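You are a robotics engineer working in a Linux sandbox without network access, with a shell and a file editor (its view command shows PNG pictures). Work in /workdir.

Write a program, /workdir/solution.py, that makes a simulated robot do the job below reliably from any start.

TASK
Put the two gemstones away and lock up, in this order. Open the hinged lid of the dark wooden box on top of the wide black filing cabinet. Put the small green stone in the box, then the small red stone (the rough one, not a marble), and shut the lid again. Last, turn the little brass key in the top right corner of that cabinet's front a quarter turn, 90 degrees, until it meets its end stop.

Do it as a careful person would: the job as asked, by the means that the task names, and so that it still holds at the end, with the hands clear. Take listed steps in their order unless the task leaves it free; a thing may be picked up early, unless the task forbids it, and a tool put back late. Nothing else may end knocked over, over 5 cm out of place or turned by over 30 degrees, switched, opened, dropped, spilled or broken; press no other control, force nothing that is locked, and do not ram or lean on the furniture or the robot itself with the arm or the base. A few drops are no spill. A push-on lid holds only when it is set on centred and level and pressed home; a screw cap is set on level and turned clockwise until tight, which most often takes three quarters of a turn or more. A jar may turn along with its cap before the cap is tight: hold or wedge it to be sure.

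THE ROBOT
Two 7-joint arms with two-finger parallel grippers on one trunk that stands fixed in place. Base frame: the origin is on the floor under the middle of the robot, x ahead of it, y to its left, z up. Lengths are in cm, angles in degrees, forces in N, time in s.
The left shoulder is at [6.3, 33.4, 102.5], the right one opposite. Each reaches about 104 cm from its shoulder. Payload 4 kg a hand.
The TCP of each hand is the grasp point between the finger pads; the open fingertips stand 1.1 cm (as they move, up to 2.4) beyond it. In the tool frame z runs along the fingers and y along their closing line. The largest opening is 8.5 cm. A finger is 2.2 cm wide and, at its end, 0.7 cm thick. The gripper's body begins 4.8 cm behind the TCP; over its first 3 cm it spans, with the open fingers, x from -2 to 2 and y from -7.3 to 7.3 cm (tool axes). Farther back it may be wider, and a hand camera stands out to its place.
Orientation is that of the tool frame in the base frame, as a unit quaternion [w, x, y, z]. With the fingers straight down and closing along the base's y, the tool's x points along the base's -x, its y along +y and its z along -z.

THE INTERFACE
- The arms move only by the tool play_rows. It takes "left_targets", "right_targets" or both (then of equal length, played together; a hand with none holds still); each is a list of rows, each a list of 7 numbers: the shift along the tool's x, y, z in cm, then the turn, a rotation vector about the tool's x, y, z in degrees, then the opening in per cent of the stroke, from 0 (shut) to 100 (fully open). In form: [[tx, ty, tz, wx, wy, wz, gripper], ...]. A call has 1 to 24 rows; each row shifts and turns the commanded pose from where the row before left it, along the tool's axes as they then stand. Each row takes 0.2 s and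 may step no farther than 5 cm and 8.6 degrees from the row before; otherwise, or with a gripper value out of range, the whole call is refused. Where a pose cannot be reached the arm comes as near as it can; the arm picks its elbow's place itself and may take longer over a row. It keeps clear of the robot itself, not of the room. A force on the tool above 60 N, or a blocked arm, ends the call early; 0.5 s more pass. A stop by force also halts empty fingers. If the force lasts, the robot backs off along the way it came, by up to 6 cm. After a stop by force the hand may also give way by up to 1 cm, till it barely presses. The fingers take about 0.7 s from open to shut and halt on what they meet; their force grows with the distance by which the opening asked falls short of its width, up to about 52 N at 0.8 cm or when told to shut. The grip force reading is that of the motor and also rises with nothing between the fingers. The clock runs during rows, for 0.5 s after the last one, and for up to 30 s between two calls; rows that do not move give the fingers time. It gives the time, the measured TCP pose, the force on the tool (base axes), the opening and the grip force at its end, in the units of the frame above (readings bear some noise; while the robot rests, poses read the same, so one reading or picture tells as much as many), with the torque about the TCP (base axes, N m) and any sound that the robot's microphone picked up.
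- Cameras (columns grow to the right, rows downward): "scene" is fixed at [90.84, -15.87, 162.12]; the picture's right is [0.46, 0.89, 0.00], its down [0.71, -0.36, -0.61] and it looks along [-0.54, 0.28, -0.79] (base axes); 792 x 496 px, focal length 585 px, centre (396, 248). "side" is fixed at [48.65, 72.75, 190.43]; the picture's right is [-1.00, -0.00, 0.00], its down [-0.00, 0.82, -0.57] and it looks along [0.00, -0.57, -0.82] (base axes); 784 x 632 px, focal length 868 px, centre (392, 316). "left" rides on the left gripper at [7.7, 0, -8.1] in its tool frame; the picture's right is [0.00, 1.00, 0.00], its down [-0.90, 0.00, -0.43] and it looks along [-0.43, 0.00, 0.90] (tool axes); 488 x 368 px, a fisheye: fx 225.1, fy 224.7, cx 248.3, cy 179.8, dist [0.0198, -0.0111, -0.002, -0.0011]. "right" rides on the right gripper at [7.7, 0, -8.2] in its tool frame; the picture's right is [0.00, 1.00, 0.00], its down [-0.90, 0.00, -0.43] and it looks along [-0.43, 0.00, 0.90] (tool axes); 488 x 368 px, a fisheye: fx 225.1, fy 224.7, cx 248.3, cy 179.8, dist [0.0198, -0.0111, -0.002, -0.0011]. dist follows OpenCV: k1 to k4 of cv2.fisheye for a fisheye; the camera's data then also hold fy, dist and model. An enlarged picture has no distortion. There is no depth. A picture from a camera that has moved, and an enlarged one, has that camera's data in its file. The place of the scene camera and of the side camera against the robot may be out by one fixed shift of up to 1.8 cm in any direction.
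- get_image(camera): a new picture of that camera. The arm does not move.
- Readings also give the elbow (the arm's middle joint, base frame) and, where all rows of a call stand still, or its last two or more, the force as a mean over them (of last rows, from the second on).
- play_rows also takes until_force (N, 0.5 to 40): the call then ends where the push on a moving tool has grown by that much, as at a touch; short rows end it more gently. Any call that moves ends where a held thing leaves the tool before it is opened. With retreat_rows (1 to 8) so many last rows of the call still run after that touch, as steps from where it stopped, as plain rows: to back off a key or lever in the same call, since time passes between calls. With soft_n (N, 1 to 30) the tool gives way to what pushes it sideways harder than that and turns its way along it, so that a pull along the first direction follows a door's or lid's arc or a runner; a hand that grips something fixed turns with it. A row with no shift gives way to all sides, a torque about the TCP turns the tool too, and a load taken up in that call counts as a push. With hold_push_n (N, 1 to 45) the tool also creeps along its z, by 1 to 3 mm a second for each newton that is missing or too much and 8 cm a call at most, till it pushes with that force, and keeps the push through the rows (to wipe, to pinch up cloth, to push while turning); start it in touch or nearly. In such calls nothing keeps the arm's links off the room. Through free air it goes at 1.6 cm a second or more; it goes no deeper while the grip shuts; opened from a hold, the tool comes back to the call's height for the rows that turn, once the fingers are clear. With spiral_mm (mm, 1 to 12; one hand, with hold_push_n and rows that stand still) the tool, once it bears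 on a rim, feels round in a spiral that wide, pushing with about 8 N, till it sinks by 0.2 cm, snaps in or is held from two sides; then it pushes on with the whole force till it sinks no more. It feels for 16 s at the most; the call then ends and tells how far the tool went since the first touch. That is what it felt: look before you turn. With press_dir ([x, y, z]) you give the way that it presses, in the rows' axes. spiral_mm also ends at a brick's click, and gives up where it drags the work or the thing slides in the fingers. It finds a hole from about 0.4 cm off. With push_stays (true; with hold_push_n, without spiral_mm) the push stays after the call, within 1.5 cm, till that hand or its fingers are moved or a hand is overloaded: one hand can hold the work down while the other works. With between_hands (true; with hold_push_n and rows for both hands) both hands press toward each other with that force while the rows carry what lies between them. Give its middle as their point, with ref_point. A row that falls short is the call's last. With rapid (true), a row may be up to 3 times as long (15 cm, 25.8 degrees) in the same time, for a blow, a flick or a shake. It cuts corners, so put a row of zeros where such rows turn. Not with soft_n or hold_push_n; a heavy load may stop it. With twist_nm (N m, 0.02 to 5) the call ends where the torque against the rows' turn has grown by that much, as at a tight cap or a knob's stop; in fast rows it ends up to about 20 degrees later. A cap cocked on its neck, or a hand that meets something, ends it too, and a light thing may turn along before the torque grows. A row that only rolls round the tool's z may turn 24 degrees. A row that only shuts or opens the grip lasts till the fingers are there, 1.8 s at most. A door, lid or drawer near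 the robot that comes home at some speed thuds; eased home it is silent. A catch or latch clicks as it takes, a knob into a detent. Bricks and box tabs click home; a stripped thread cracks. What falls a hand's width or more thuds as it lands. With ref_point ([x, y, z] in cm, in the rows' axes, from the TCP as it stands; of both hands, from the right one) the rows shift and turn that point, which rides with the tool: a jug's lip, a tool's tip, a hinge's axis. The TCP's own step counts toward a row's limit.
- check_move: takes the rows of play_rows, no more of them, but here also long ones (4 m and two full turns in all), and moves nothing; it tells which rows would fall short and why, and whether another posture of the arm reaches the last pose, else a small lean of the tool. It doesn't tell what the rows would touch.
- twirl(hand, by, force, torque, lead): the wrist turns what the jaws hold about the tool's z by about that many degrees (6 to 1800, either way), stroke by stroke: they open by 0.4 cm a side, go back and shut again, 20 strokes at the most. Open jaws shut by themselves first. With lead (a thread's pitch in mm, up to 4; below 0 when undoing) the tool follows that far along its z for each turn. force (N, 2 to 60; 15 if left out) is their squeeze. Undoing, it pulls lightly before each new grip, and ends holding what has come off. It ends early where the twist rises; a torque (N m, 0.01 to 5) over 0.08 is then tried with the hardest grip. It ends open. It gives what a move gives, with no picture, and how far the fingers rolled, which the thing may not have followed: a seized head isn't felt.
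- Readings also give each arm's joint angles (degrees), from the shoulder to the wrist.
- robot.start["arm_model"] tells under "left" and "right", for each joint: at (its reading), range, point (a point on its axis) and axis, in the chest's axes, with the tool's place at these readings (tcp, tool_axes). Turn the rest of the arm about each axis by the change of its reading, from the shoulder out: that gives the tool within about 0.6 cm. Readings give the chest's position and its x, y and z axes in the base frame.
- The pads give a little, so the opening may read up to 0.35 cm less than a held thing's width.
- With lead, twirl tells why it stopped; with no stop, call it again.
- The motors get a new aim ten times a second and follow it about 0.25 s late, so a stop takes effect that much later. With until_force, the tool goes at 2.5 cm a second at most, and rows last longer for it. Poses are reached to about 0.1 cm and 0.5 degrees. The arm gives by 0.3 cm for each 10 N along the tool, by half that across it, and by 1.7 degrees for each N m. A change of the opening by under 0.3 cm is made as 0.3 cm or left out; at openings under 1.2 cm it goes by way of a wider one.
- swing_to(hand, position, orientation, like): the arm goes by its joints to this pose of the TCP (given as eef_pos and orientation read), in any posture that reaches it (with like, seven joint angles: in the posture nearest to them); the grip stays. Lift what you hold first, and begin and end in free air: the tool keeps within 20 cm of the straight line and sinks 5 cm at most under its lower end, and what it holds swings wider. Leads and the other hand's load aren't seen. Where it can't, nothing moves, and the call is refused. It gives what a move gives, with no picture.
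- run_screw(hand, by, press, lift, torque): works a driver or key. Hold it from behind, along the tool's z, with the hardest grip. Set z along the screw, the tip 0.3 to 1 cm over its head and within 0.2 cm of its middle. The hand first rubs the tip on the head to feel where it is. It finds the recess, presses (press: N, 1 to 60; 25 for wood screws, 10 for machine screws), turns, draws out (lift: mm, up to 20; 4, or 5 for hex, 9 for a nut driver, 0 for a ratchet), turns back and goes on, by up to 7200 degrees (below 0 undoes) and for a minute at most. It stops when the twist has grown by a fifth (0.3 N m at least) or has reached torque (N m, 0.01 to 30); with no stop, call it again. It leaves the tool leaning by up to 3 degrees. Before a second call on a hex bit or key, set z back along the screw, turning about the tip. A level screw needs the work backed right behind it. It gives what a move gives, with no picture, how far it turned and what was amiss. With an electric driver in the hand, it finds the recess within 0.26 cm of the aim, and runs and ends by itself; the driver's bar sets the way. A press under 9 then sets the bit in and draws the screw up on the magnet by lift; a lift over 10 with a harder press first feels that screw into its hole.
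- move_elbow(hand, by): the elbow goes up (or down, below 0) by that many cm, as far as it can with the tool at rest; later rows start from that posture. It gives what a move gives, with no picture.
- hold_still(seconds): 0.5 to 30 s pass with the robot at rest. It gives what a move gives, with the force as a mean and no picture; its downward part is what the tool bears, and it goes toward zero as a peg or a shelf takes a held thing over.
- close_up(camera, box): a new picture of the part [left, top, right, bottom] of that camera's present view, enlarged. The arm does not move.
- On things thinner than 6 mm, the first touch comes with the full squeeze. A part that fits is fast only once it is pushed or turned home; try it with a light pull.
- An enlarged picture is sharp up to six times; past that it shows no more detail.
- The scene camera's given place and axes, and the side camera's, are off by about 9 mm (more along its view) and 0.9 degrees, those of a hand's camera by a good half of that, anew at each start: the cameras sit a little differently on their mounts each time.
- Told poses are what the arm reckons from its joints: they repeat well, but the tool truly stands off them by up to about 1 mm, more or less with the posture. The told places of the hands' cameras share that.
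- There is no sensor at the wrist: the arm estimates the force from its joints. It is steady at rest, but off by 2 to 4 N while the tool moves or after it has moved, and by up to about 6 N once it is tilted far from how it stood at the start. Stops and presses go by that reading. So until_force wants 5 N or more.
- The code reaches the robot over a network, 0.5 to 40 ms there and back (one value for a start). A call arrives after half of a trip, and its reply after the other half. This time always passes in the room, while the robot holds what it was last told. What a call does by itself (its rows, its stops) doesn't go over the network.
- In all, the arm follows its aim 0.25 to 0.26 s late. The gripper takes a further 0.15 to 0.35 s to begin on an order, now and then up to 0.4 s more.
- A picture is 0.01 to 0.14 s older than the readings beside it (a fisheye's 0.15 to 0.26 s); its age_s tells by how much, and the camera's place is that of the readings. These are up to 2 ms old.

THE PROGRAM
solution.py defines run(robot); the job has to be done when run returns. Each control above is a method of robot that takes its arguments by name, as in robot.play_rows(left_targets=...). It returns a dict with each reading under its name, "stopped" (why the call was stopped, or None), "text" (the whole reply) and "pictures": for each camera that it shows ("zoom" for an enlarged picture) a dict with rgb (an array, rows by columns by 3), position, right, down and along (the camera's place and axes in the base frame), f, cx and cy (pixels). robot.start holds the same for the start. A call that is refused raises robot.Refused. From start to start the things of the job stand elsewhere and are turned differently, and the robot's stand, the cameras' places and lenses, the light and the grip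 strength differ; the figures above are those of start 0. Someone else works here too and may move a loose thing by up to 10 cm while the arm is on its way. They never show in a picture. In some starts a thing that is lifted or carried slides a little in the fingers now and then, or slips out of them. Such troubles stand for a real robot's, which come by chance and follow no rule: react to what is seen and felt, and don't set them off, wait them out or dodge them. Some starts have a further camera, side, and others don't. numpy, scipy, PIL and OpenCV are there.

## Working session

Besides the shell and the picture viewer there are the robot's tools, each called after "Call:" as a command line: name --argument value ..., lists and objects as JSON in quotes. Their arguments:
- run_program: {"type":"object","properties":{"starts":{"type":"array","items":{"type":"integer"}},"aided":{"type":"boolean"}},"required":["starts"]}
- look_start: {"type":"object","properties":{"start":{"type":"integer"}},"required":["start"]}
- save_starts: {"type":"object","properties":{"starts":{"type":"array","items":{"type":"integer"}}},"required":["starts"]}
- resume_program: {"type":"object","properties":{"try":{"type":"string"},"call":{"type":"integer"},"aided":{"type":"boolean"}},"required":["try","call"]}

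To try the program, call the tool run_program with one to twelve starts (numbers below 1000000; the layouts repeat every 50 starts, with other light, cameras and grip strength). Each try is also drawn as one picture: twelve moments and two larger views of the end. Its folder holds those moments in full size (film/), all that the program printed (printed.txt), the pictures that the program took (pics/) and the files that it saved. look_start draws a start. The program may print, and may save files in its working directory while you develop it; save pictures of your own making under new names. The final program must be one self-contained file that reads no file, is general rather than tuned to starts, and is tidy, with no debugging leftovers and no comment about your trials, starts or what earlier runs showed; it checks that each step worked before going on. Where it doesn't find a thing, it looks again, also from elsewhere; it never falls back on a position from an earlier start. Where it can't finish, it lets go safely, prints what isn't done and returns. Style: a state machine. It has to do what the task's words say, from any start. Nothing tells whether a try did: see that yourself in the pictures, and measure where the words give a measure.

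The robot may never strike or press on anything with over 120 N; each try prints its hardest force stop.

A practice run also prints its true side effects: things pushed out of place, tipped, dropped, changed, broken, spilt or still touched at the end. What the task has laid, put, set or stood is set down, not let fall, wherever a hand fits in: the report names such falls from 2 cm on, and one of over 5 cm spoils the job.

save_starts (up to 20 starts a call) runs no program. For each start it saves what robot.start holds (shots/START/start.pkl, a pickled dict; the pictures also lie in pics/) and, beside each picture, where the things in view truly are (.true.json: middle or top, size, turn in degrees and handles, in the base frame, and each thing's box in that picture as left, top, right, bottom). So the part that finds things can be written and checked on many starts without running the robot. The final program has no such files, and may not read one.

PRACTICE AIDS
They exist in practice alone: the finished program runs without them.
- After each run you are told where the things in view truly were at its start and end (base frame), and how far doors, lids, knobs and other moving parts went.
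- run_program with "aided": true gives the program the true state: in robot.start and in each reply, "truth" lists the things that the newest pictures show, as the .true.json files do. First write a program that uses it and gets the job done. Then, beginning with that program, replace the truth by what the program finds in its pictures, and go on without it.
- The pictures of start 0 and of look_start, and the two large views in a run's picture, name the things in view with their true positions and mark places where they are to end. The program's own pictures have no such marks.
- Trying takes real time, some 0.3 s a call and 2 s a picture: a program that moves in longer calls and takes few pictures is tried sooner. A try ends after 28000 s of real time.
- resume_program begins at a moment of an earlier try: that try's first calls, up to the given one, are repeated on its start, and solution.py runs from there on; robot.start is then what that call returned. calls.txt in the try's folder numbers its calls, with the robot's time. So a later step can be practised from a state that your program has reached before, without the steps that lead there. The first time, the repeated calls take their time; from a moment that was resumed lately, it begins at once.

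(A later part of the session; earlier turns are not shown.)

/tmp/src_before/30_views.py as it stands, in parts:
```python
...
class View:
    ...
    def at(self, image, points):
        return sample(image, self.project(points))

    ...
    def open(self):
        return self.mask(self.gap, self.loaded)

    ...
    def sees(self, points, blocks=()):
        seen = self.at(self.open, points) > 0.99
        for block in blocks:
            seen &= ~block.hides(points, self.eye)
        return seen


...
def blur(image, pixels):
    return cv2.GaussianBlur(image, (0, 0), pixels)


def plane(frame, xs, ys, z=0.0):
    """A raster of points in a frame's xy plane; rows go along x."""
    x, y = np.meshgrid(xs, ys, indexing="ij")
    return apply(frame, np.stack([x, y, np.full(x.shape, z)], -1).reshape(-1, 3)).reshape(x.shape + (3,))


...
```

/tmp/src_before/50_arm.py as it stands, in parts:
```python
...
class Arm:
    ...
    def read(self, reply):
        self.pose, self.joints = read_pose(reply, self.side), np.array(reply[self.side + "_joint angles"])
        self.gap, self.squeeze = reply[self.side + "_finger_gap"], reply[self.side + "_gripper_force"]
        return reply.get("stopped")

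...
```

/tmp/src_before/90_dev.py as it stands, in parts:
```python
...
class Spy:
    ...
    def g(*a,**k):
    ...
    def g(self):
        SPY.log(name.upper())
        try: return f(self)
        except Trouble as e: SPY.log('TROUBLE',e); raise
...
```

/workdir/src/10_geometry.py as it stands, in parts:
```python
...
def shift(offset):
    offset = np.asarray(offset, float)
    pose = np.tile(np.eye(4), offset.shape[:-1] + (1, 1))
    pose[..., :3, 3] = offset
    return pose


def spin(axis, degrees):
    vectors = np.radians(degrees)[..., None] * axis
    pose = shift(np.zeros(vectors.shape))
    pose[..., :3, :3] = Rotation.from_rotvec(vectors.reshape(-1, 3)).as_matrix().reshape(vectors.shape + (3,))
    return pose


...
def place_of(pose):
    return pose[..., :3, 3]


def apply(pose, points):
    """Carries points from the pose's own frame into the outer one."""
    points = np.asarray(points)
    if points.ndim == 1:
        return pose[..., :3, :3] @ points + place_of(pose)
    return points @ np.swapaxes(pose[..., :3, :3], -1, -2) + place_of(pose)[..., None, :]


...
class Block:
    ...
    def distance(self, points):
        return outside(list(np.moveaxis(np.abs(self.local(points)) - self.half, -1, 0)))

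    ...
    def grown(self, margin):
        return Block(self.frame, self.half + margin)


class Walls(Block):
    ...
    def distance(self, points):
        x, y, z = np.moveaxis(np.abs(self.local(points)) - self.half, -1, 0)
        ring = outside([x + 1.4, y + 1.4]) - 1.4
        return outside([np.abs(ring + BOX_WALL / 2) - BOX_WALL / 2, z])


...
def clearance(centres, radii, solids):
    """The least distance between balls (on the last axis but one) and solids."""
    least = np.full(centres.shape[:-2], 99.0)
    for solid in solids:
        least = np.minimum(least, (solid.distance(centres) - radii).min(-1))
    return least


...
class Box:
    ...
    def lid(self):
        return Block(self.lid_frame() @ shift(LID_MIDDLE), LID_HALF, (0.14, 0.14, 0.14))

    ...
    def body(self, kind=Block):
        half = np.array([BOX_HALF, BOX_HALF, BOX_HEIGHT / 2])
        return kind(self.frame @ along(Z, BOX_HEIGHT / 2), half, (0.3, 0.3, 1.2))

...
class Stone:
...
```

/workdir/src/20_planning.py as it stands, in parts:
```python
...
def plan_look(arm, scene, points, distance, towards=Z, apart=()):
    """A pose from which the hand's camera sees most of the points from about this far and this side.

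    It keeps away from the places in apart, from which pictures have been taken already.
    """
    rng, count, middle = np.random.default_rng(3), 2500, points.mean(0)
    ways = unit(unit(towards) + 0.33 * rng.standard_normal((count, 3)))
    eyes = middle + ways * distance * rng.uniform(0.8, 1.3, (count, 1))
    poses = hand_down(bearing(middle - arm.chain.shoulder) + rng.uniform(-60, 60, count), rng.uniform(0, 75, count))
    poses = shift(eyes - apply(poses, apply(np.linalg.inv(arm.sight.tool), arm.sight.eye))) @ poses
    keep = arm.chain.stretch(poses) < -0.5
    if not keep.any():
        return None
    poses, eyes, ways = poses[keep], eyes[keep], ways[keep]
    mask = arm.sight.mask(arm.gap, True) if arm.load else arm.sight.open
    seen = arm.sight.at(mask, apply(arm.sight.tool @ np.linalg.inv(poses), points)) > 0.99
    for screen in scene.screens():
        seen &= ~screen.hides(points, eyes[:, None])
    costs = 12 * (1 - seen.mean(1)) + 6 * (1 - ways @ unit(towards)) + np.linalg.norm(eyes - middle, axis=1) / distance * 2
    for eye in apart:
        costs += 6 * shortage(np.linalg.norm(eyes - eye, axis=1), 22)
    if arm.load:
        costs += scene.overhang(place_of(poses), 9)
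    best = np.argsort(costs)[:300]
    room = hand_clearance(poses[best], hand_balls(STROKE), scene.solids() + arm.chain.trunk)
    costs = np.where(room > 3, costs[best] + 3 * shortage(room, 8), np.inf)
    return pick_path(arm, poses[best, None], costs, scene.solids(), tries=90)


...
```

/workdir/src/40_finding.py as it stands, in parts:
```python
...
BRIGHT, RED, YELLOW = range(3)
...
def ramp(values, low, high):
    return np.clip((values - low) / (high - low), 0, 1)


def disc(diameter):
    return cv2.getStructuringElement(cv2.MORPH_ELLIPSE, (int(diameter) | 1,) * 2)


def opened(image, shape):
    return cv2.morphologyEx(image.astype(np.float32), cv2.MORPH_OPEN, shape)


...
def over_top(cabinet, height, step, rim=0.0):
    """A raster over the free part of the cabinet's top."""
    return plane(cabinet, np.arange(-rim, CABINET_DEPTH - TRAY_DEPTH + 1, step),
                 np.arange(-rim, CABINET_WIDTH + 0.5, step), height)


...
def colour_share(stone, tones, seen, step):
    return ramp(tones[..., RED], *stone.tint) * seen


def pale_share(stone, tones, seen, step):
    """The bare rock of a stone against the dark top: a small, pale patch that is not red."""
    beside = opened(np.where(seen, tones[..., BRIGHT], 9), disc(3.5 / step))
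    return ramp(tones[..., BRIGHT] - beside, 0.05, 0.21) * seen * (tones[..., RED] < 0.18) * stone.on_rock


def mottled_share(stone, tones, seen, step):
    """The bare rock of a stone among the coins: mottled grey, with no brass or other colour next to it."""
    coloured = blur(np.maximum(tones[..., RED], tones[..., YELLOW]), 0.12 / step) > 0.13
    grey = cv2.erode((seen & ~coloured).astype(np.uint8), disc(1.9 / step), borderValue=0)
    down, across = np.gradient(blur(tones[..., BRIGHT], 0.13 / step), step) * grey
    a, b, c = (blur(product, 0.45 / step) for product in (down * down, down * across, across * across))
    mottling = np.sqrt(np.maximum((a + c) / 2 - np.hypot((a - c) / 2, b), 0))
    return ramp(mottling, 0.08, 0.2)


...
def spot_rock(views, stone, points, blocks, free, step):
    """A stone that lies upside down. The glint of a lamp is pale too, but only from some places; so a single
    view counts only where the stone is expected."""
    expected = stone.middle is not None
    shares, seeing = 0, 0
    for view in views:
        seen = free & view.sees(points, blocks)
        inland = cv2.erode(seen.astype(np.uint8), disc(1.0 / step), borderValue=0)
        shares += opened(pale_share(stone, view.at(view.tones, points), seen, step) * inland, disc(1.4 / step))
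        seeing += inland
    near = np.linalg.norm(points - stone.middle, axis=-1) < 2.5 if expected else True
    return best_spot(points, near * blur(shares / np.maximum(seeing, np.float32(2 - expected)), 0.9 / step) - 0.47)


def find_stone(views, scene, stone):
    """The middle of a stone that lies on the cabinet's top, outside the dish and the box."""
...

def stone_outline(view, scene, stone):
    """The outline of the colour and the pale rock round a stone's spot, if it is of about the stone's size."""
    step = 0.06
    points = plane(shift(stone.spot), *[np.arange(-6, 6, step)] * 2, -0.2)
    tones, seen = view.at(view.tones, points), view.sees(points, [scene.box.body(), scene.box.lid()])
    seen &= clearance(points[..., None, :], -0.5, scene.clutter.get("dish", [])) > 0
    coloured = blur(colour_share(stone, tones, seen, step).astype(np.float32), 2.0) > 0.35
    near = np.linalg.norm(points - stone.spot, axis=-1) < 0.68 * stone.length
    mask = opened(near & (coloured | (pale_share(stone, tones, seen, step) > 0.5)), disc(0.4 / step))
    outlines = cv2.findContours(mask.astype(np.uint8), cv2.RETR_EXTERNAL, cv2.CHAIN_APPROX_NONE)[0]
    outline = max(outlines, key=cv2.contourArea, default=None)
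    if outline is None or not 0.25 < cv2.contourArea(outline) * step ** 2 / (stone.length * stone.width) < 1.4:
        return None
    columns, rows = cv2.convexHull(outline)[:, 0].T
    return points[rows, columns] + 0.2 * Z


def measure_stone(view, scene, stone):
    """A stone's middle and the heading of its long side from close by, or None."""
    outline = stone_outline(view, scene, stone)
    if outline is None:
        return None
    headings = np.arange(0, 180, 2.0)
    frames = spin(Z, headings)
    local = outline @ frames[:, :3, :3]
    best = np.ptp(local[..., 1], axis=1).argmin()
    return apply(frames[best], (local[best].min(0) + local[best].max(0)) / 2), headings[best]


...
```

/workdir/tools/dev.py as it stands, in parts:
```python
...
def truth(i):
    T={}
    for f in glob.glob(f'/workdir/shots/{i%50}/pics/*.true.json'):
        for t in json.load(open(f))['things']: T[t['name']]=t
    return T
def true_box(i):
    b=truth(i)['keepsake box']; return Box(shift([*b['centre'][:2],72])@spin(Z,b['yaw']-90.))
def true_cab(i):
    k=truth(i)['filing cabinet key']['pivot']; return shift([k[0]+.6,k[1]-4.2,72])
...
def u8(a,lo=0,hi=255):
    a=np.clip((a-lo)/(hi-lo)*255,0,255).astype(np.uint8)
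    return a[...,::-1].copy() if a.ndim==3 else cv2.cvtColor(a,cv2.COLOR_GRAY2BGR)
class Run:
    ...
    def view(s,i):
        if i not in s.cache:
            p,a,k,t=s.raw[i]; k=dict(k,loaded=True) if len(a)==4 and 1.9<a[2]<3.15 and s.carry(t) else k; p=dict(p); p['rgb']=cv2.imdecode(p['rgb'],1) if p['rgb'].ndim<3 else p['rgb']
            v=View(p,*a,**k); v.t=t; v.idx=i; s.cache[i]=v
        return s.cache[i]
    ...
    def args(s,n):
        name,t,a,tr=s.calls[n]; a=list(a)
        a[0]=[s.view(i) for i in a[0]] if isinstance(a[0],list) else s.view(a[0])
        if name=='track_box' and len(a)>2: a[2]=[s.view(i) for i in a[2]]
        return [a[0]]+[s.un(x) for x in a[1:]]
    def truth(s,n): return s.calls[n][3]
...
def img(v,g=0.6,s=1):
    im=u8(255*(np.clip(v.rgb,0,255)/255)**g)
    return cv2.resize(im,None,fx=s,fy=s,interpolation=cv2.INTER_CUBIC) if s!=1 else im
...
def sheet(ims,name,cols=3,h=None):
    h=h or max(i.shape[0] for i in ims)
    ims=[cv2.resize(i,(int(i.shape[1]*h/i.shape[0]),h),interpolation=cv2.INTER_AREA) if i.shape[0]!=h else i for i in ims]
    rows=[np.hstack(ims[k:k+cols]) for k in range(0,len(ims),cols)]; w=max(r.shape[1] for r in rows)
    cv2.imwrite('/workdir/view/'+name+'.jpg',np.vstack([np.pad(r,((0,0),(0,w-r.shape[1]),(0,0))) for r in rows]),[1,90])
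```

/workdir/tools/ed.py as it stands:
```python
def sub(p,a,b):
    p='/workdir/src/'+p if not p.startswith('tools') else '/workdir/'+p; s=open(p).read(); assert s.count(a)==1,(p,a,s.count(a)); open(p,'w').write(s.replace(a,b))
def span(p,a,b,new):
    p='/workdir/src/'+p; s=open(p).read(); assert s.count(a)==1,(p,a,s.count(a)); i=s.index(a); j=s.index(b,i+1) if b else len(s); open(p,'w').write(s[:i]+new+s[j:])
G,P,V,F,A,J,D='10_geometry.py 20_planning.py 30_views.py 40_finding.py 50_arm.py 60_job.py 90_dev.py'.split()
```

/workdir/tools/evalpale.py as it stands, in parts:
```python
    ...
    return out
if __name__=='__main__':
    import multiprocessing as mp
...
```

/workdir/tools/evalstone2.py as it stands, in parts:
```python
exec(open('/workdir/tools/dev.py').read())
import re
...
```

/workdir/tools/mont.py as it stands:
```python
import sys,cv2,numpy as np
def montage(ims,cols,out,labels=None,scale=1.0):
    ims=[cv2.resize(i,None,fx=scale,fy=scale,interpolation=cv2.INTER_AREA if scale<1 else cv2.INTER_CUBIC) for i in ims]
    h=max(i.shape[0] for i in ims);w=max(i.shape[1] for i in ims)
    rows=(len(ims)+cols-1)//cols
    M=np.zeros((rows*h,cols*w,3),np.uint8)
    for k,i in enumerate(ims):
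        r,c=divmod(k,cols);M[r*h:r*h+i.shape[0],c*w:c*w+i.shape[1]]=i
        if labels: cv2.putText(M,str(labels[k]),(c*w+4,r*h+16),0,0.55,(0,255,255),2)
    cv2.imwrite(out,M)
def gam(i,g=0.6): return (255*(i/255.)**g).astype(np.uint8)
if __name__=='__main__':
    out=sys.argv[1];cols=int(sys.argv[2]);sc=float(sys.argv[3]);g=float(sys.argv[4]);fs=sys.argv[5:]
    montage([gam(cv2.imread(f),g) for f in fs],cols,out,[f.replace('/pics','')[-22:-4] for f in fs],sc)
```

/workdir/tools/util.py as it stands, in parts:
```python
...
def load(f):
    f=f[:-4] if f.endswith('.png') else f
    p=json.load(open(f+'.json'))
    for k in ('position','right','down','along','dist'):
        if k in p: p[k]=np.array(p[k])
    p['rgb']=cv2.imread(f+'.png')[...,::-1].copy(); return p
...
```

View /workdir/view/outl.jpg

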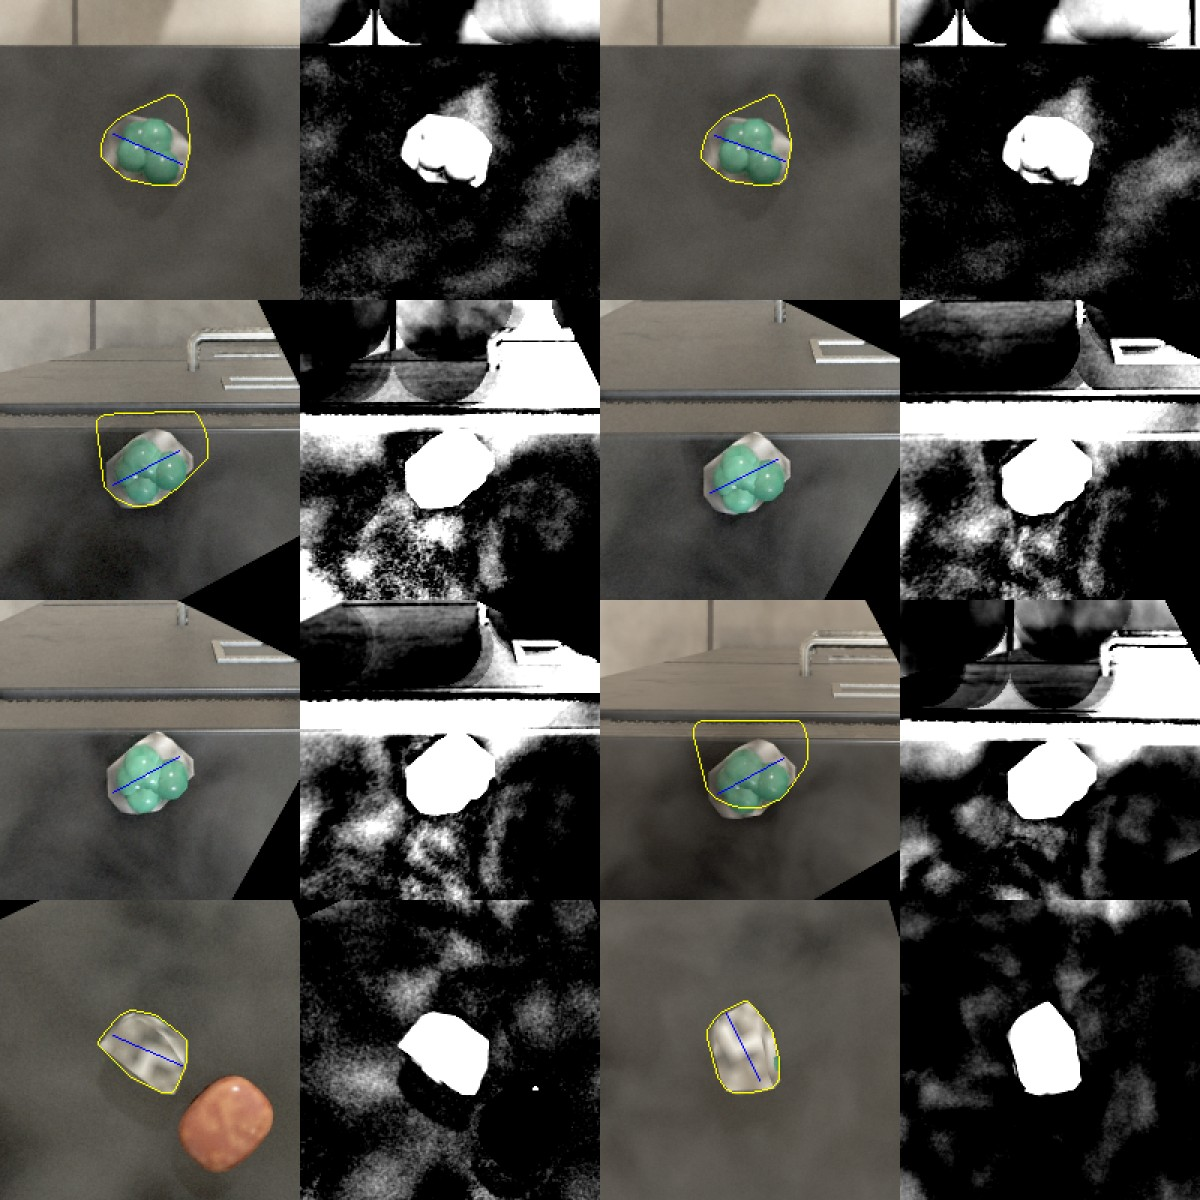

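```bash
cd /workdir; python3 - <<'EOF'
exec(open('/workdir/tools/ed.py').read())
span(F,'def stone_outline','def measure_stone','''def stone_outline(view, scene, stone):
    """The outline of what stands out round a stone's spot, if it is of about the stone's size."""
    step = 0.06
    points = plane(shift(stone.spot), *[np.arange(-4, 4, step)] * 2, -0.2)
    tones, seen = view.at(view.tones, points), view.sees(points, [scene.box.body(), scene.box.lid()])
    radius = np.linalg.norm(points - stone.spot, axis=-1) / stone.length
    coloured = blur(colour_share(stone, tones, seen, step).astype(np.float32), 2.0) > 0.7
    labels = np.select([radius < 0.17, ~seen | (radius > 0.72), coloured & (radius < 0.45), radius < 0.42],
                       [cv2.GC_FGD, cv2.GC_BGD, cv2.GC_FGD, cv2.GC_PR_FGD], cv2.GC_PR_BGD).astype(np.uint8)
    image = np.clip(110 + 130 * (tones - np.median(tones, (0, 1))), 0, 255).astype(np.uint8)
    cv2.grabCut(image, labels, None, None, None, 4, cv2.GC_INIT_WITH_MASK)
    mask = opened(np.isin(labels, (cv2.GC_FGD, cv2.GC_PR_FGD)), disc(0.3 / step)).astype(np.uint8)
    outline = max(cv2.findContours(mask, cv2.RETR_EXTERNAL, cv2.CHAIN_APPROX_NONE)[0], key=cv2.contourArea)
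    if not 0.25 < cv2.contourArea(outline) * step ** 2 / (stone.length * stone.width) < 1.4:
        return None
    columns, rows = cv2.convexHull(outline)[:, 0].T
    return points[rows, columns] + 0.2 * Z


''')
EOF
export OMP_NUM_THREADS=1 OPENBLAS_NUM_THREADS=1; time python3 tools/evalstone2.py 012 013 014 015 016 017 018
```

```text
meas 012_start19 21 red tilt 0 [0.6 0. ] [0.43 8.  ]
meas 014_start0 27 green tilt 0 [ 0.08 11.  ] [0.25 3.  ]
find 014_start1 31 1 zoom tilt 0 None [71.4  0.3 72.9]
meas 014_start1 36 green tilt 0 [ 0.12 12.  ] [0.45 6.  ]
meas 014_start14 15 green tilt 0 [0.05 8.  ] [0.33 6.  ]
meas 014_start14 22 green tilt 0 [0.03 8.  ] [ 0.29 54.  ]
meas 014_start14 29 green tilt 0 [0.07 9.  ] [0.32 5.  ]
meas 014_start52 13 green tilt 0 [ 0.26 34.  ] [ 0.23 16.  ]
meas 014_start52 21 green tilt 0 [ 0.2 82. ] [ 0.19 12.  ]
meas 014_start52 34 green tilt 0 [0.03 8.  ] [0.26 4.  ]
meas 014_start53 15 green tilt 0 [ 0.05 24.  ] [0.32 4.  ]
meas 014_start53 22 green tilt 0 [ 0.12 12.  ] [0.28 4.  ]
meas 014_start6 13 green tilt 0 [ 0.26 22.  ] [0.31 2.  ]
meas 014_start6 20 green tilt 0 [ 0.35 15.  ] [0.32 3.  ]
meas 014_start6 27 green tilt 0 [ 0.25 46.  ] [0.31 4.  ]
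meas 014_start6 34 green tilt 0 [ 0.37 25.  ] [ 0.17 17.  ]
meas 014_start6 41 green tilt 0 [ 0.18 51.  ] [0.32 3.  ]
meas 015_start0 13 green tilt 0 [ 0.1 10. ] [0.3 6. ]
meas 015_start0 25 green tilt 0 [ 0.13 14.  ] [ 0.27 32.  ]
meas 015_start14 15 green tilt 0 [ 0.02 10.  ] [0.29 6.  ]
meas 015_start16 13 green tilt 0 [0.07 8.  ] [0.37 6.  ]
meas 017_start33 13 green tilt 0 [ 0.07 10.  ] [0.38 2.  ]
meas 018_start139 8 green tilt 0 [ 0.33 12.  ] [ 0.16 12.  ]
meas 018_start139 23 green tilt 72 [0.33 5.  ] [0.14 7.  ]
find 018_start139 27 3 fish tilt 72 1.1 [69.7 11.1 73.2]
meas 018_start139 28 green tilt 72 [0.1 6. ] [ 0.48 12.  ]
meas 018_start72 18 green tilt 0 [ 0.3 12. ] [ 0.05 12.  ]
find 018_start72 23 1 fish tilt 175 None [66.4 11.2 72.9]
find 018_start72 24 2 fish tilt 175 0.3 [66.4 11.2 72.9]
find 018_start72 25 3 fish tilt 175 0.3 [66.4 11.2 72.9]
meas 018_start72 26 green tilt 175 [nan nan] [ 0.09 10.  ]
find 018_start72 27 1 zoom tilt 175 0.3 [66.4 11.2 72.9]
find 018_start72 28 1 zoom tilt 175 0.3 [66.4 11.2 72.9]
find 018_start72 29 1 zoom tilt 175 0.1 [66.4 11.2 72.9]
meas 018_start72 36 green tilt 0 [ 0.18 37.  ] [0.19 9.  ]
find 018_start87 12 3 fish tilt 175 0.2 [67.2  6.1 72.9]
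meas 018_start87 13 green tilt 175 [nan nan] [0.12 9.  ]
find 018_start87 14 1 zoom tilt 175 0.1 [67.2  6.1 72.9]
find 018_start87 15 1 zoom tilt 175 0.1 [67.2  6.1 72.9]
find 018_start87 16 1 zoom tilt 175 0.4 [67.2  6.1 72.9]
find 018_start87 27 3 fish tilt 146 0.4 [59.2  2.4 72.9]
meas 018_start87 28 green tilt 146 [nan nan] [0.28 9.  ]
find 018_start87 29 1 zoom tilt 146 0.2 [59.2  2.4 72.9]
meas 013_start14 23 green tilt 0 [ 0.23 40.  ] [0.12 0.  ]
meas 013_start32 13 green tilt 0 [ 0.02 13.  ] [ 0.3 11. ]
meas 013_start35 13 green tilt 0 [0.1 1. ] [0.32 1.  ]
find 013_start52 20 1 fish tilt 0 None [18.5 47.5  0.9]
find 013_start52 21 2 fish tilt 0 None [18.5 47.5  0.9]
find 013_start52 22 3 fish tilt 0 None [18.5 47.5  0.9]
find 013_start52 23 4 fish tilt 0 None [18.5 47.5  0.9]
find 013_start52 24 5 fish tilt 0 None [18.5 47.5  0.9]
find 013_start52 28 1 fish tilt 0 None [18.5 47.5  0.9]
find 013_start52 29 2 fish tilt 0 None [18.5 47.5  0.9]
find 013_start52 30 3 fish tilt 0 None [18.5 47.5  0.9]
find 013_start52 31 4 fish tilt 0 None [18.5 47.5  0.9]
find 013_start52 32 5 fish tilt 0 None [18.5 47.5  0.9]
find 013_start52 36 1 fish tilt 0 None [18.5 47.5  0.9]
find 013_start52 37 2 fish tilt 0 None [18.5 47.5  0.9]
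find 013_start52 38 3 fish tilt 0 None [18.5 47.5  0.9]
find 013_start52 39 4 fish tilt 0 None [18.5 47.5  0.9]
find 013_start52 40 5 fish tilt 0 None [18.5 47.5  0.9]
find 013_start52 44 1 fish tilt 0 None [18.5 47.5  0.9]
find 013_start52 45 2 fish tilt 0 None [18.5 47.5  0.9]
find 013_start52 46 3 fish tilt 0 None [18.5 47.5  0.9]
find 013_start52 47 4 fish tilt 0 None [18.5 47.5  0.9]
find 013_start52 48 5 fish tilt 0 None [18.5 47.5  0.9]
find 013_start52 52 1 fish tilt 0 None [18.5 47.5  0.9]
find 013_start52 53 2 fish tilt 0 None [18.5 47.5  0.9]
find 013_start52 54 3 fish tilt 0 None [18.5 47.5  0.9]
find 013_start52 55 4 fish tilt 0 None [18.5 47.5  0.9]
find 013_start52 56 5 fish tilt 0 None [18.5 47.5  0.9]
meas 013_start55 29 green tilt 0 [0.04 8.  ] [ 0.25 10.  ]
meas 015_start52 13 green tilt 0 [ 0.19 88.  ] [ 0.25 14.  ]
meas 015_start53 15 green tilt 0 [ 0.04 12.  ] [0.34 2.  ]
meas 015_start6 13 green tilt 0 [ 0.21 36.  ] [0.36 0.  ]
meas 015_start8 13 green tilt 0 [ 0.35 12.  ] [ 0.17 56.  ]
meas 016_start17 20 green tilt 0 [ 0.18 10.  ] [ 0.24 86.  ]
meas 017_start38 13 green tilt 0 [ 0.09 12.  ] [0.29 4.  ]
meas 018_start127 8 green tilt 0 [0.21 9.  ] [0.06 9.  ]
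meas 018_start127 13 green tilt 0 [0.13 8.  ] [0.4 4. ]
find 018_start127 26 1 zoom tilt 0 None [76.4 28.2 72.9]
0 105 [ 0.15 14.09  0.2  11.23  0.  ] [ 0.37 88.    0.48 86.    0.  ]
1 55 [0.14 2.09 0.14 3.15 1.  ] [ 0.6  14.    0.48 18.    1.  ]
real	0m10.831s
user	0m18.525s
sys	0m0.848s
```

```bash
cd /workdir; cat > /tmp/s.py <<'EOF'
exec(open('/workdir/tools/dev.py').read())
NAME={'green':'malachite stone','red':'jasper stone'}
C=[]
for d in [d for d in sorted(os.listdir('/workdir/runs')) if d[:3] in '012 013 014 015 016 017 018'.split()]:
    R=Run(d)
    for n,c in enumerate(R.calls):
        if c[0]!='measure_stone': continue
        v,sc,st=R.args(n); t=c[3].get(NAME[st.name]); st.spot=find_stone([v],sc,st)
        if not t or st.spot is None: continue
        step=.06; P=plane(shift(st.spot),*[np.arange(-6,6,step)]*2,-.2)
        seen=v.sees(P,[sc.box.body(),sc.box.lid()])&(clearance(P[...,None,:],-0.5,sc.clutter.get("dish",[]))>0)
        C.append((d[1:3]+d[9:]+f'/{n}',vars(st),t,P.astype(np.float32),v.at(v.tones,P),seen,u8(255*(np.clip(v.at(v.rgb,P),0,255)/255)**.6)))
pickle.dump(C,open('/tmp/stones.pkl','wb'))
EOF
python3 /tmp/s.py; cat > /tmp/s2.py <<'EOF'
exec(open('/workdir/tools/dev.py').read())
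C=pickle.load(open('/tmp/stones.pkl','rb')); step=.06
def outl(st,P,tones,seen,d=3.0,line=4.5,lo=.13,rel=.4,rad=.65,op=.4):
    b=np.where(seen,tones[...,BRIGHT],9)
    shapes=[disc(d/step)]+([np.ones((1,int(line/step))),np.ones((int(line/step),1))] if line else [])
    pale=(tones[...,BRIGHT]-np.max([opened(b,s) for s in shapes],0))*seen*(tones[...,RED]<.18)*st.on_rock
    col=blur(colour_share(st,tones,seen,step).astype(np.float32),2.0)>.35
    near=np.linalg.norm(P-st.spot,axis=-1)<rad*st.length
    m=opened(near&(col|(pale>max(lo,rel*np.percentile(pale[near],90)))),disc(op/step))
    o=max(cv2.findContours(m.astype(np.uint8),cv2.RETR_EXTERNAL,cv2.CHAIN_APPROX_NONE)[0],key=cv2.contourArea)
    c,r=cv2.convexHull(o)[:,0].T
    return P[r,c]+.2*Z
def meas(o):
    h=np.arange(0,180,2.); f=spin(Z,h); l=o@f[:,:3,:3]; b=np.ptp(l[...,1],axis=1).argmin()
    return apply(f[b],(l[b].min(0)+l[b].max(0))/2),h[b]
def ev(show=False,**k):
    E=[]
    for name,s,t,P,tones,seen,im in C:
        st=Stone(**s); o=outl(st,P,tones,seen,**k); p,h=meas(o)
        E.append((np.linalg.norm((p-t['centre'])[:2]),abs((h-t['yaw']+90)%180-90),st.on_rock))
        if show:
            im=im.copy(); cv2.polylines(im,[((o-P[0,0])[:,1::-1]/step).astype(np.int32)],True,(0,255,255)); im=im[35:165,35:165].copy(); cv2.putText(im,f'{name} {E[-1][1]:.0f}',(2,12),0,.4,(255,255,0)); E[-1]+=(im,)
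    A=np.array([e[:3] for e in E]); g=A[A[:,2]==1]; r=A[A[:,2]==0]
    print(k,'green pos %.2f max %.2f head %.1f >20: %d'%(g[:,0].mean(),g[:,0].max(),g[:,1].mean(),(g[:,1]>20).sum()),'red %.2f %.2f %.1f %.0f'%(r[:,0].mean(),r[:,0].max(),r[:,1].mean(),r[:,1].max()))
    if show: sheet([e[3] for e in sorted(E,key=lambda e:-e[1]-30*e[0])[:18]],'outl',6,240)
if __name__=='__main__':
    ev(line=0,rel=0); ev(rel=0); ev(); ev(rel=.5); ev(rel=.3); ev(lo=.1); ev(lo=.08,rel=.35); ev(d=3.5); ev(rad=.7); ev(op=.25); ev(line=4.0); ev(show=True)
EOF
python3 /tmp/s2.py
```

```text
{'line': 0, 'rel': 0} green pos 0.18 max 1.09 head 13.8 >20: 12 red 0.14 0.62 2.0 14
{'rel': 0} green pos 0.14 max 0.36 head 9.9 >20: 3 red 0.14 0.62 2.0 14
{} green pos 0.14 max 0.36 head 9.7 >20: 3 red 0.14 0.62 2.0 14
{'rel': 0.5} green pos 0.15 max 0.36 head 9.2 >20: 2 red 0.14 0.62 2.0 14
{'rel': 0.3} green pos 0.14 max 0.36 head 9.7 >20: 2 red 0.14 0.62 2.0 14
{'lo': 0.1} green pos 0.14 max 0.36 head 9.7 >20: 3 red 0.14 0.62 2.0 14
{'lo': 0.08, 'rel': 0.35} green pos 0.14 max 0.36 head 9.6 >20: 2 red 0.14 0.62 2.0 14
{'d': 3.5} green pos 0.14 max 0.36 head 9.7 >20: 3 red 0.14 0.62 2.0 14
{'rad': 0.7} green pos 0.14 max 0.36 head 9.5 >20: 2 red 0.14 0.62 2.0 14
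{'op': 0.25} green pos 0.14 max 0.36 head 9.6 >20: 2 red 0.14 0.62 2.0 14
{'line': 4.0} green pos 0.14 max 0.36 head 9.9 >20: 3 red 0.14 0.62 2.0 14
{} green pos 0.14 max 0.36 head 9.7 >20: 3 red 0.14 0.62 2.0 14
```

View /workdir/view/outl.jpg

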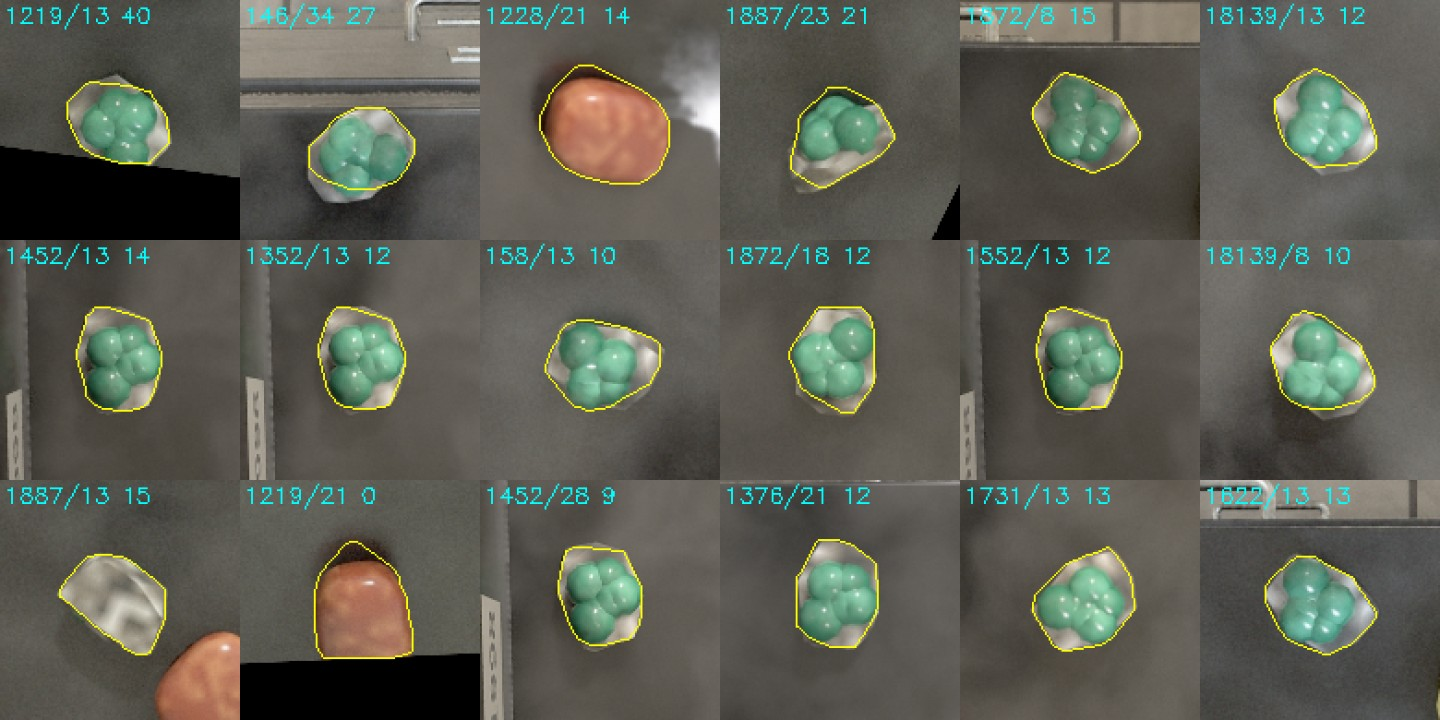

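```bash
cd /workdir; python3 - <<'EOF'
exec(open('/workdir/tools/ed.py').read())
span(F,'def pale_share','def mottled_share','''def paleness(stone, tones, seen, step):
    """By how much small patches that may be the stone's bare rock are paler than the top round them."""
    bright, line = np.where(seen, tones[..., BRIGHT], 9), np.ones((1, int(4.5 / step)))
    beside = np.max([opened(bright, shape) for shape in (disc(3.5 / step), line, line.T)], 0)
    return (tones[..., BRIGHT] - beside) * seen * (tones[..., RED] < 0.18) * stone.on_rock


''')
sub(F,'''        shares += opened(pale_share(stone, view.at(view.tones, points), seen, step) * inland, disc(1.4 / step))
''','''        pale = ramp(paleness(stone, view.at(view.tones, points), seen, step), 0.05, 0.21)
        shares += opened(pale * inland, disc(1.4 / step))
''')
span(F,'def stone_outline','def measure_stone','''def stone_outline(view, scene, stone):
    """The outline of the colour and the pale rock round a stone's spot, if it is of about the stone's size."""
    step = 0.06
    points = plane(shift(stone.spot), *[np.arange(-6, 6, step)] * 2, -0.2)
    tones, seen = view.at(view.tones, points), view.sees(points, [scene.box.body(), scene.box.lid()])
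    seen &= clearance(points[..., None, :], -0.5, scene.clutter.get("dish", [])) > 0
    coloured = blur(colour_share(stone, tones, seen, step).astype(np.float32), 2.0) > 0.35
    near, pale = np.linalg.norm(points - stone.spot, axis=-1) < 0.68 * stone.length, paleness(stone, tones, seen, step)
    mask = opened(near & (coloured | (pale > max(0.1, 0.4 * np.percentile(pale[near], 90)))), disc(0.4 / step))
    outlines = cv2.findContours(mask.astype(np.uint8), cv2.RETR_EXTERNAL, cv2.CHAIN_APPROX_NONE)[0]
    outline = max(outlines, key=cv2.contourArea, default=None)
    if outline is None or not 0.25 < cv2.contourArea(outline) * step ** 2 / (stone.length * stone.width) < 1.4:
        return None
    columns, rows = cv2.convexHull(outline)[:, 0].T
    return points[rows, columns] + 0.2 * Z


''')
sub(P,'''    seen = arm.sight.at(mask, apply(arm.sight.tool @ np.linalg.inv(poses), points)) > 0.99
''','''    inner = np.pad(mask[20:-20, 20:-20], 20)
    seen = arm.sight.at(inner, apply(arm.sight.tool @ np.linalg.inv(poses), points)) > 0.99
''')
EOF
export OMP_NUM_THREADS=1 OPENBLAS_NUM_THREADS=1; python3 tools/evalstone2.py 012 013 014 015 016 017 018 | grep -v "18.5 47.5" | awk '/^find/ || /nan/ || /^[01] /'
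cat > /tmp/fp.py <<'EOF'
exec(open('/workdir/tools/dev.py').read())
def one(d):
    R=Run(d); done=set(); k=0
    for n,c in enumerate(R.calls):
        if c[0]!='find_stone' or tuple(c[2][0]) in done or 'malachite stone' not in c[3]: continue
        done.add(tuple(c[2][0])); vs,sc,st=R.args(n)
        if vs[0].lens is None: continue
        g=Stone('green',3.5,2.8,2.9,(-.15,-.35),True,handled=True); tr=np.array(c[3]['malachite stone']['centre'])
        pts=over_top(sc.cabinet,1.3,.25); free=(clearance(pts[...,None,:],0.2,sc.clutter.get('dish',[]))>0)&(np.linalg.norm(pts-tr,axis=-1)>2.5)
        f=spot_rock(vs,g,pts,[sc.box.body().grown(.3),sc.box.lid().grown(.3)]+sc.clutter['goblet'],free,.25); k+=1
        if f is not None: print('FP',d,n,len(vs),apply(np.linalg.inv(sc.cabinet),f))
    return k
import multiprocessing as mp
print(sum(mp.Pool(2).map(one,[d for d in sorted(os.listdir('/workdir/runs')) if d[:3] in '012 013 014 015 016 017 018'.split()])))
EOF
python3 /tmp/fp.py
```

```text
find 018_start127 26 1 zoom tilt 0 None [76.4 28.2 72.9]
find 014_start1 31 1 zoom tilt 0 None [71.4  0.3 72.9]
find 018_start139 27 3 fish tilt 72 1.1 [69.7 11.1 73.2]
find 018_start72 23 1 fish tilt 175 None [66.4 11.2 72.9]
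find 018_start72 24 2 fish tilt 175 0.3 [66.4 11.2 72.9]
find 018_start72 25 3 fish tilt 175 0.3 [66.4 11.2 72.9]
meas 018_start72 26 green tilt 175 [nan nan] [ 0.1 10. ]
find 018_start72 27 1 zoom tilt 175 0.3 [66.4 11.2 72.9]
find 018_start72 28 1 zoom tilt 175 0.3 [66.4 11.2 72.9]
find 018_start72 29 1 zoom tilt 175 0.4 [66.4 11.2 72.9]
find 018_start87 12 3 fish tilt 175 0.2 [67.2  6.1 72.9]
meas 018_start87 13 green tilt 175 [nan nan] [ 0.14 15.  ]
find 018_start87 14 1 zoom tilt 175 0.1 [67.2  6.1 72.9]
find 018_start87 15 1 zoom tilt 175 0.1 [67.2  6.1 72.9]
find 018_start87 16 1 zoom tilt 175 None [67.2  6.1 72.9]
find 018_start87 27 3 fish tilt 146 0.4 [59.2  2.4 72.9]
meas 018_start87 28 green tilt 146 [nan nan] [0.23 5.  ]
find 018_start87 29 1 zoom tilt 146 0.4 [59.2  2.4 72.9]
0 105 [ 0.15 14.09  0.14  9.53  0.  ] [ 0.37 88.    0.36 40.    0.  ]
1 55 [0.14 2.09 0.14 1.98 1.  ] [ 0.6  14.    0.62 14.    1.  ]
161
```

```bash
cd /workdir; cat > /tmp/a.py <<'EOF'
exec(open('/workdir/tools/dev.py').read())
ims=[]
for d,n in (('018_start87',15),('018_start87',16),('018_start72',29),('018_start127',26)):
    R=Run(d); (v,),sc,st=R.args(n); 
    step=.25; P=plane(shift(st.middle),*[np.arange(-8,8,step)]*2,.38); seen=v.sees(P)
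    im=u8(255*(np.clip(v.at(v.rgb,P),0,255)/255)**.6); im[~seen]//=2
    ims+=[img(v),im,u8(paleness(st,v.at(v.tones,P),seen,step),0,.25)]
sheet(ims,'outl',6,260)
EOF
python3 /tmp/a.py
```

```text
(no output)
```

View /workdir/view/outl.jpg

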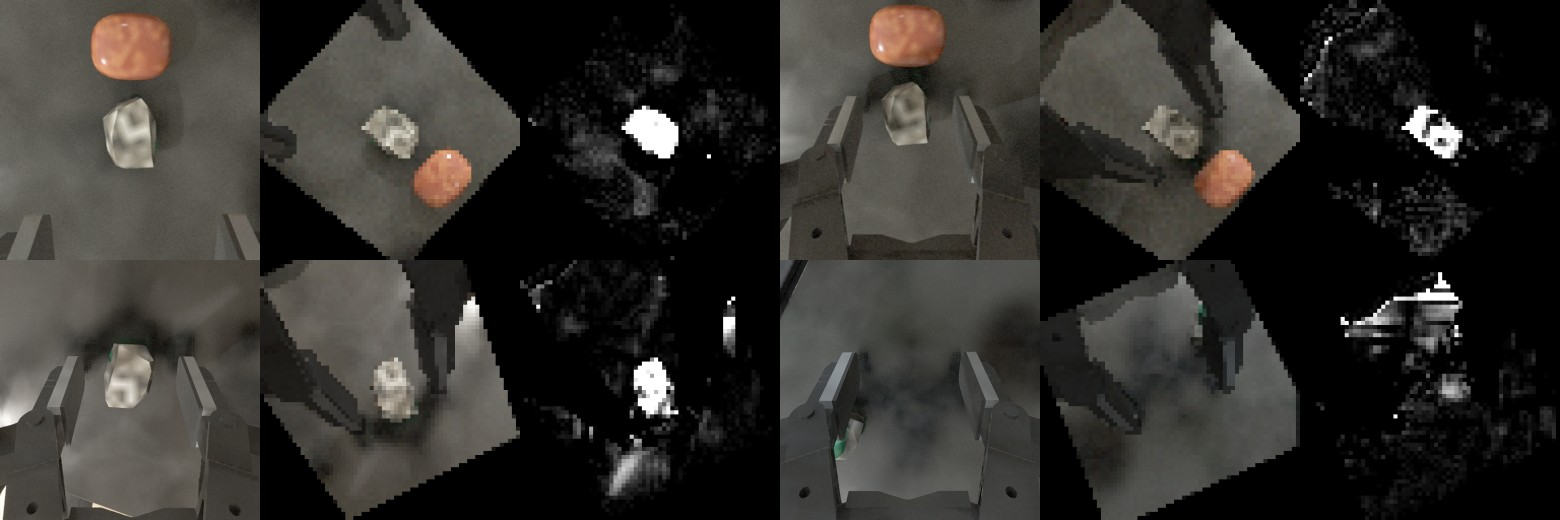

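```bash
cd /workdir; python3 - <<'EOF'
exec(open('/workdir/tools/ed.py').read())
sub(F,"pale = ramp(paleness(stone, view.at(view.tones, points), seen, step), 0.05, 0.21)","pale = ramp(blur(paleness(stone, view.at(view.tones, points), seen, step), 0.3 / step), 0.06, 0.21)")
EOF
export OMP_NUM_THREADS=1 OPENBLAS_NUM_THREADS=1; python3 tools/evalstone2.py 014 018 | awk '/^find/ || /nan/ || /^[01] /'; python3 /tmp/fp.py
```

```text
find 018_start127 26 1 zoom tilt 0 None [76.4 28.2 72.9]
find 018_start139 27 3 fish tilt 72 1.1 [69.7 11.1 73.2]
find 014_start1 31 1 zoom tilt 0 None [71.4  0.3 72.9]
find 018_start72 23 1 fish tilt 175 None [66.4 11.2 72.9]
find 018_start72 24 2 fish tilt 175 0.3 [66.4 11.2 72.9]
find 018_start72 25 3 fish tilt 175 0.3 [66.4 11.2 72.9]
meas 018_start72 26 green tilt 175 [nan nan] [ 0.1 10. ]
find 018_start72 27 1 zoom tilt 175 0.3 [66.4 11.2 72.9]
find 018_start72 28 1 zoom tilt 175 0.3 [66.4 11.2 72.9]
find 018_start72 29 1 zoom tilt 175 0.4 [66.4 11.2 72.9]
find 018_start87 12 3 fish tilt 175 0.2 [67.2  6.1 72.9]
meas 018_start87 13 green tilt 175 [nan nan] [ 0.14 15.  ]
find 018_start87 14 1 zoom tilt 175 0.1 [67.2  6.1 72.9]
find 018_start87 15 1 zoom tilt 175 0.1 [67.2  6.1 72.9]
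find 018_start87 16 1 zoom tilt 175 0.4 [67.2  6.1 72.9]
find 018_start87 27 3 fish tilt 146 0.4 [59.2  2.4 72.9]
meas 018_start87 28 green tilt 146 [nan nan] [0.23 5.  ]
find 018_start87 29 1 zoom tilt 146 0.4 [59.2  2.4 72.9]
0 57 [ 0.16 14.13  0.15  9.18  0.  ] [ 0.37 82.    0.36 21.    0.  ]
1 7 [0.05 2.14 0.04 1.29 1.  ] [0.08 3.   0.08 3.   1.  ]
161
```

```bash
cd /workdir; cat > /tmp/moves.py <<'EOF'
exec(open('/workdir/tools/dev.py').read())
seen=set()
for d in sorted(os.listdir('/workdir/runs')):
    if not os.path.exists(f'/workdir/runs/{d}/views.pkl') or d[:3]<'011': continue
    try: R=Run(d)
    except Exception: continue
    log=open(f'/workdir/runs/{d}/log.txt').read(); i=int(d.split('start')[1])
    for n,c in enumerate(R.calls):
        if c[0]!='find_stone': continue
        st=c[2][2][1]; nm={'green':'malachite stone','red':'jasper stone'}[st['name']]
        if st.get('handled') or nm not in c[3]: continue
        p=np.array(c[3][nm]['centre']); p0=np.array(truth(i)[nm]['centre'])
        if np.linalg.norm(p-p0)>1 and (i,nm) not in seen:
            seen.add((i,nm)); cab=true_cab(i); b=true_box(i); rel=apply(np.linalg.inv(cab),p)
            print(i,st['name'],'moved %.1f'%np.linalg.norm(p-p0),'rel',rel[:2].round(1),'box %.1f'%b.body().distance(p),'goblet %.1f'%np.hypot(*(rel[:2]-[32.9,24.5])),'dish %.1f'%np.hypot(*(rel[:2]-[5.7,42.2])))
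L=[]
for i in range(40):
    cab=true_cab(i); b=true_box(i)
    for nm in ('malachite stone','jasper stone'):
        p=np.array(truth(i)[nm]['centre']); rel=apply(np.linalg.inv(cab),p); L.append([*rel[:2],b.body().distance(p),np.hypot(*(rel[:2]-[32.9,24.5])),np.hypot(*(rel[:2]-[5.7,42.2])),*apply(np.linalg.inv(cab),place_of(b.frame))[:2]])
print(np.percentile(L,[0,10,50,90,100],axis=0))
EOF
python3 /tmp/moves.py
```

```text
10 red moved 8.4 rel [ 8.7 16.3] box 3.9 goblet 25.6 dish 26.1
11 green moved 8.3 rel [22.5 28.5] box 17.2 goblet 11.1 dish 21.7
12 green moved 9.1 rel [ 4.3 15.1] box 7.9 goblet 30.1 dish 27.1
6 green moved 14.5 rel [15.7 14. ] box -1.6 goblet 20.2 dish 29.9
3 green moved 31.1 rel [34.   8.7] box -1.6 goblet 15.8 dish 43.9
55 green moved 8.9 rel [ 6.8 32.6] box 32.0 goblet 27.3 dish 9.7
4 red moved 6.5 rel [21.6 29.6] box 17.6 goblet 12.4 dish 20.3
0 green moved 2.0 rel [ 7.1 30.8] box 9.9 goblet 26.6 dish 11.5
14 red moved 5.5 rel [ 5.  19.2] box 17.6 goblet 28.4 dish 23.0
52 green moved 6.5 rel [ 8.2 28.4] box 9.0 goblet 25.0 dish 14.0
17 green moved 5.1 rel [ 3.1 29.1] box 12.3 goblet 30.2 dish 13.4
31 green moved 6.9 rel [16.9 31.3] box 15.3 goblet 17.4 dish 15.6
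34 red moved 8.2 rel [25.4 30.1] box 18.6 goblet 9.4 dish 23.1
38 green moved 8.4 rel [2.3 6. ] box 11.9 goblet 35.8 dish 36.4
56 red moved 7.8 rel [ 5.3 27.1] box 6.8 goblet 27.7 dish 15.1
[[ 1.3   3.    2.99 11.64  7.22  5.2   5.7 ]
 [ 3.49 13.39  6.41 14.31 10.32  7.49  6.18]
 [10.4  28.   13.95 24.2  18.64 17.35  7.4 ]
 [23.12 36.13 24.03 30.69 30.84 30.51 13.72]
 [38.   38.4  29.39 35.74 39.44 39.6  19.9 ]]
```

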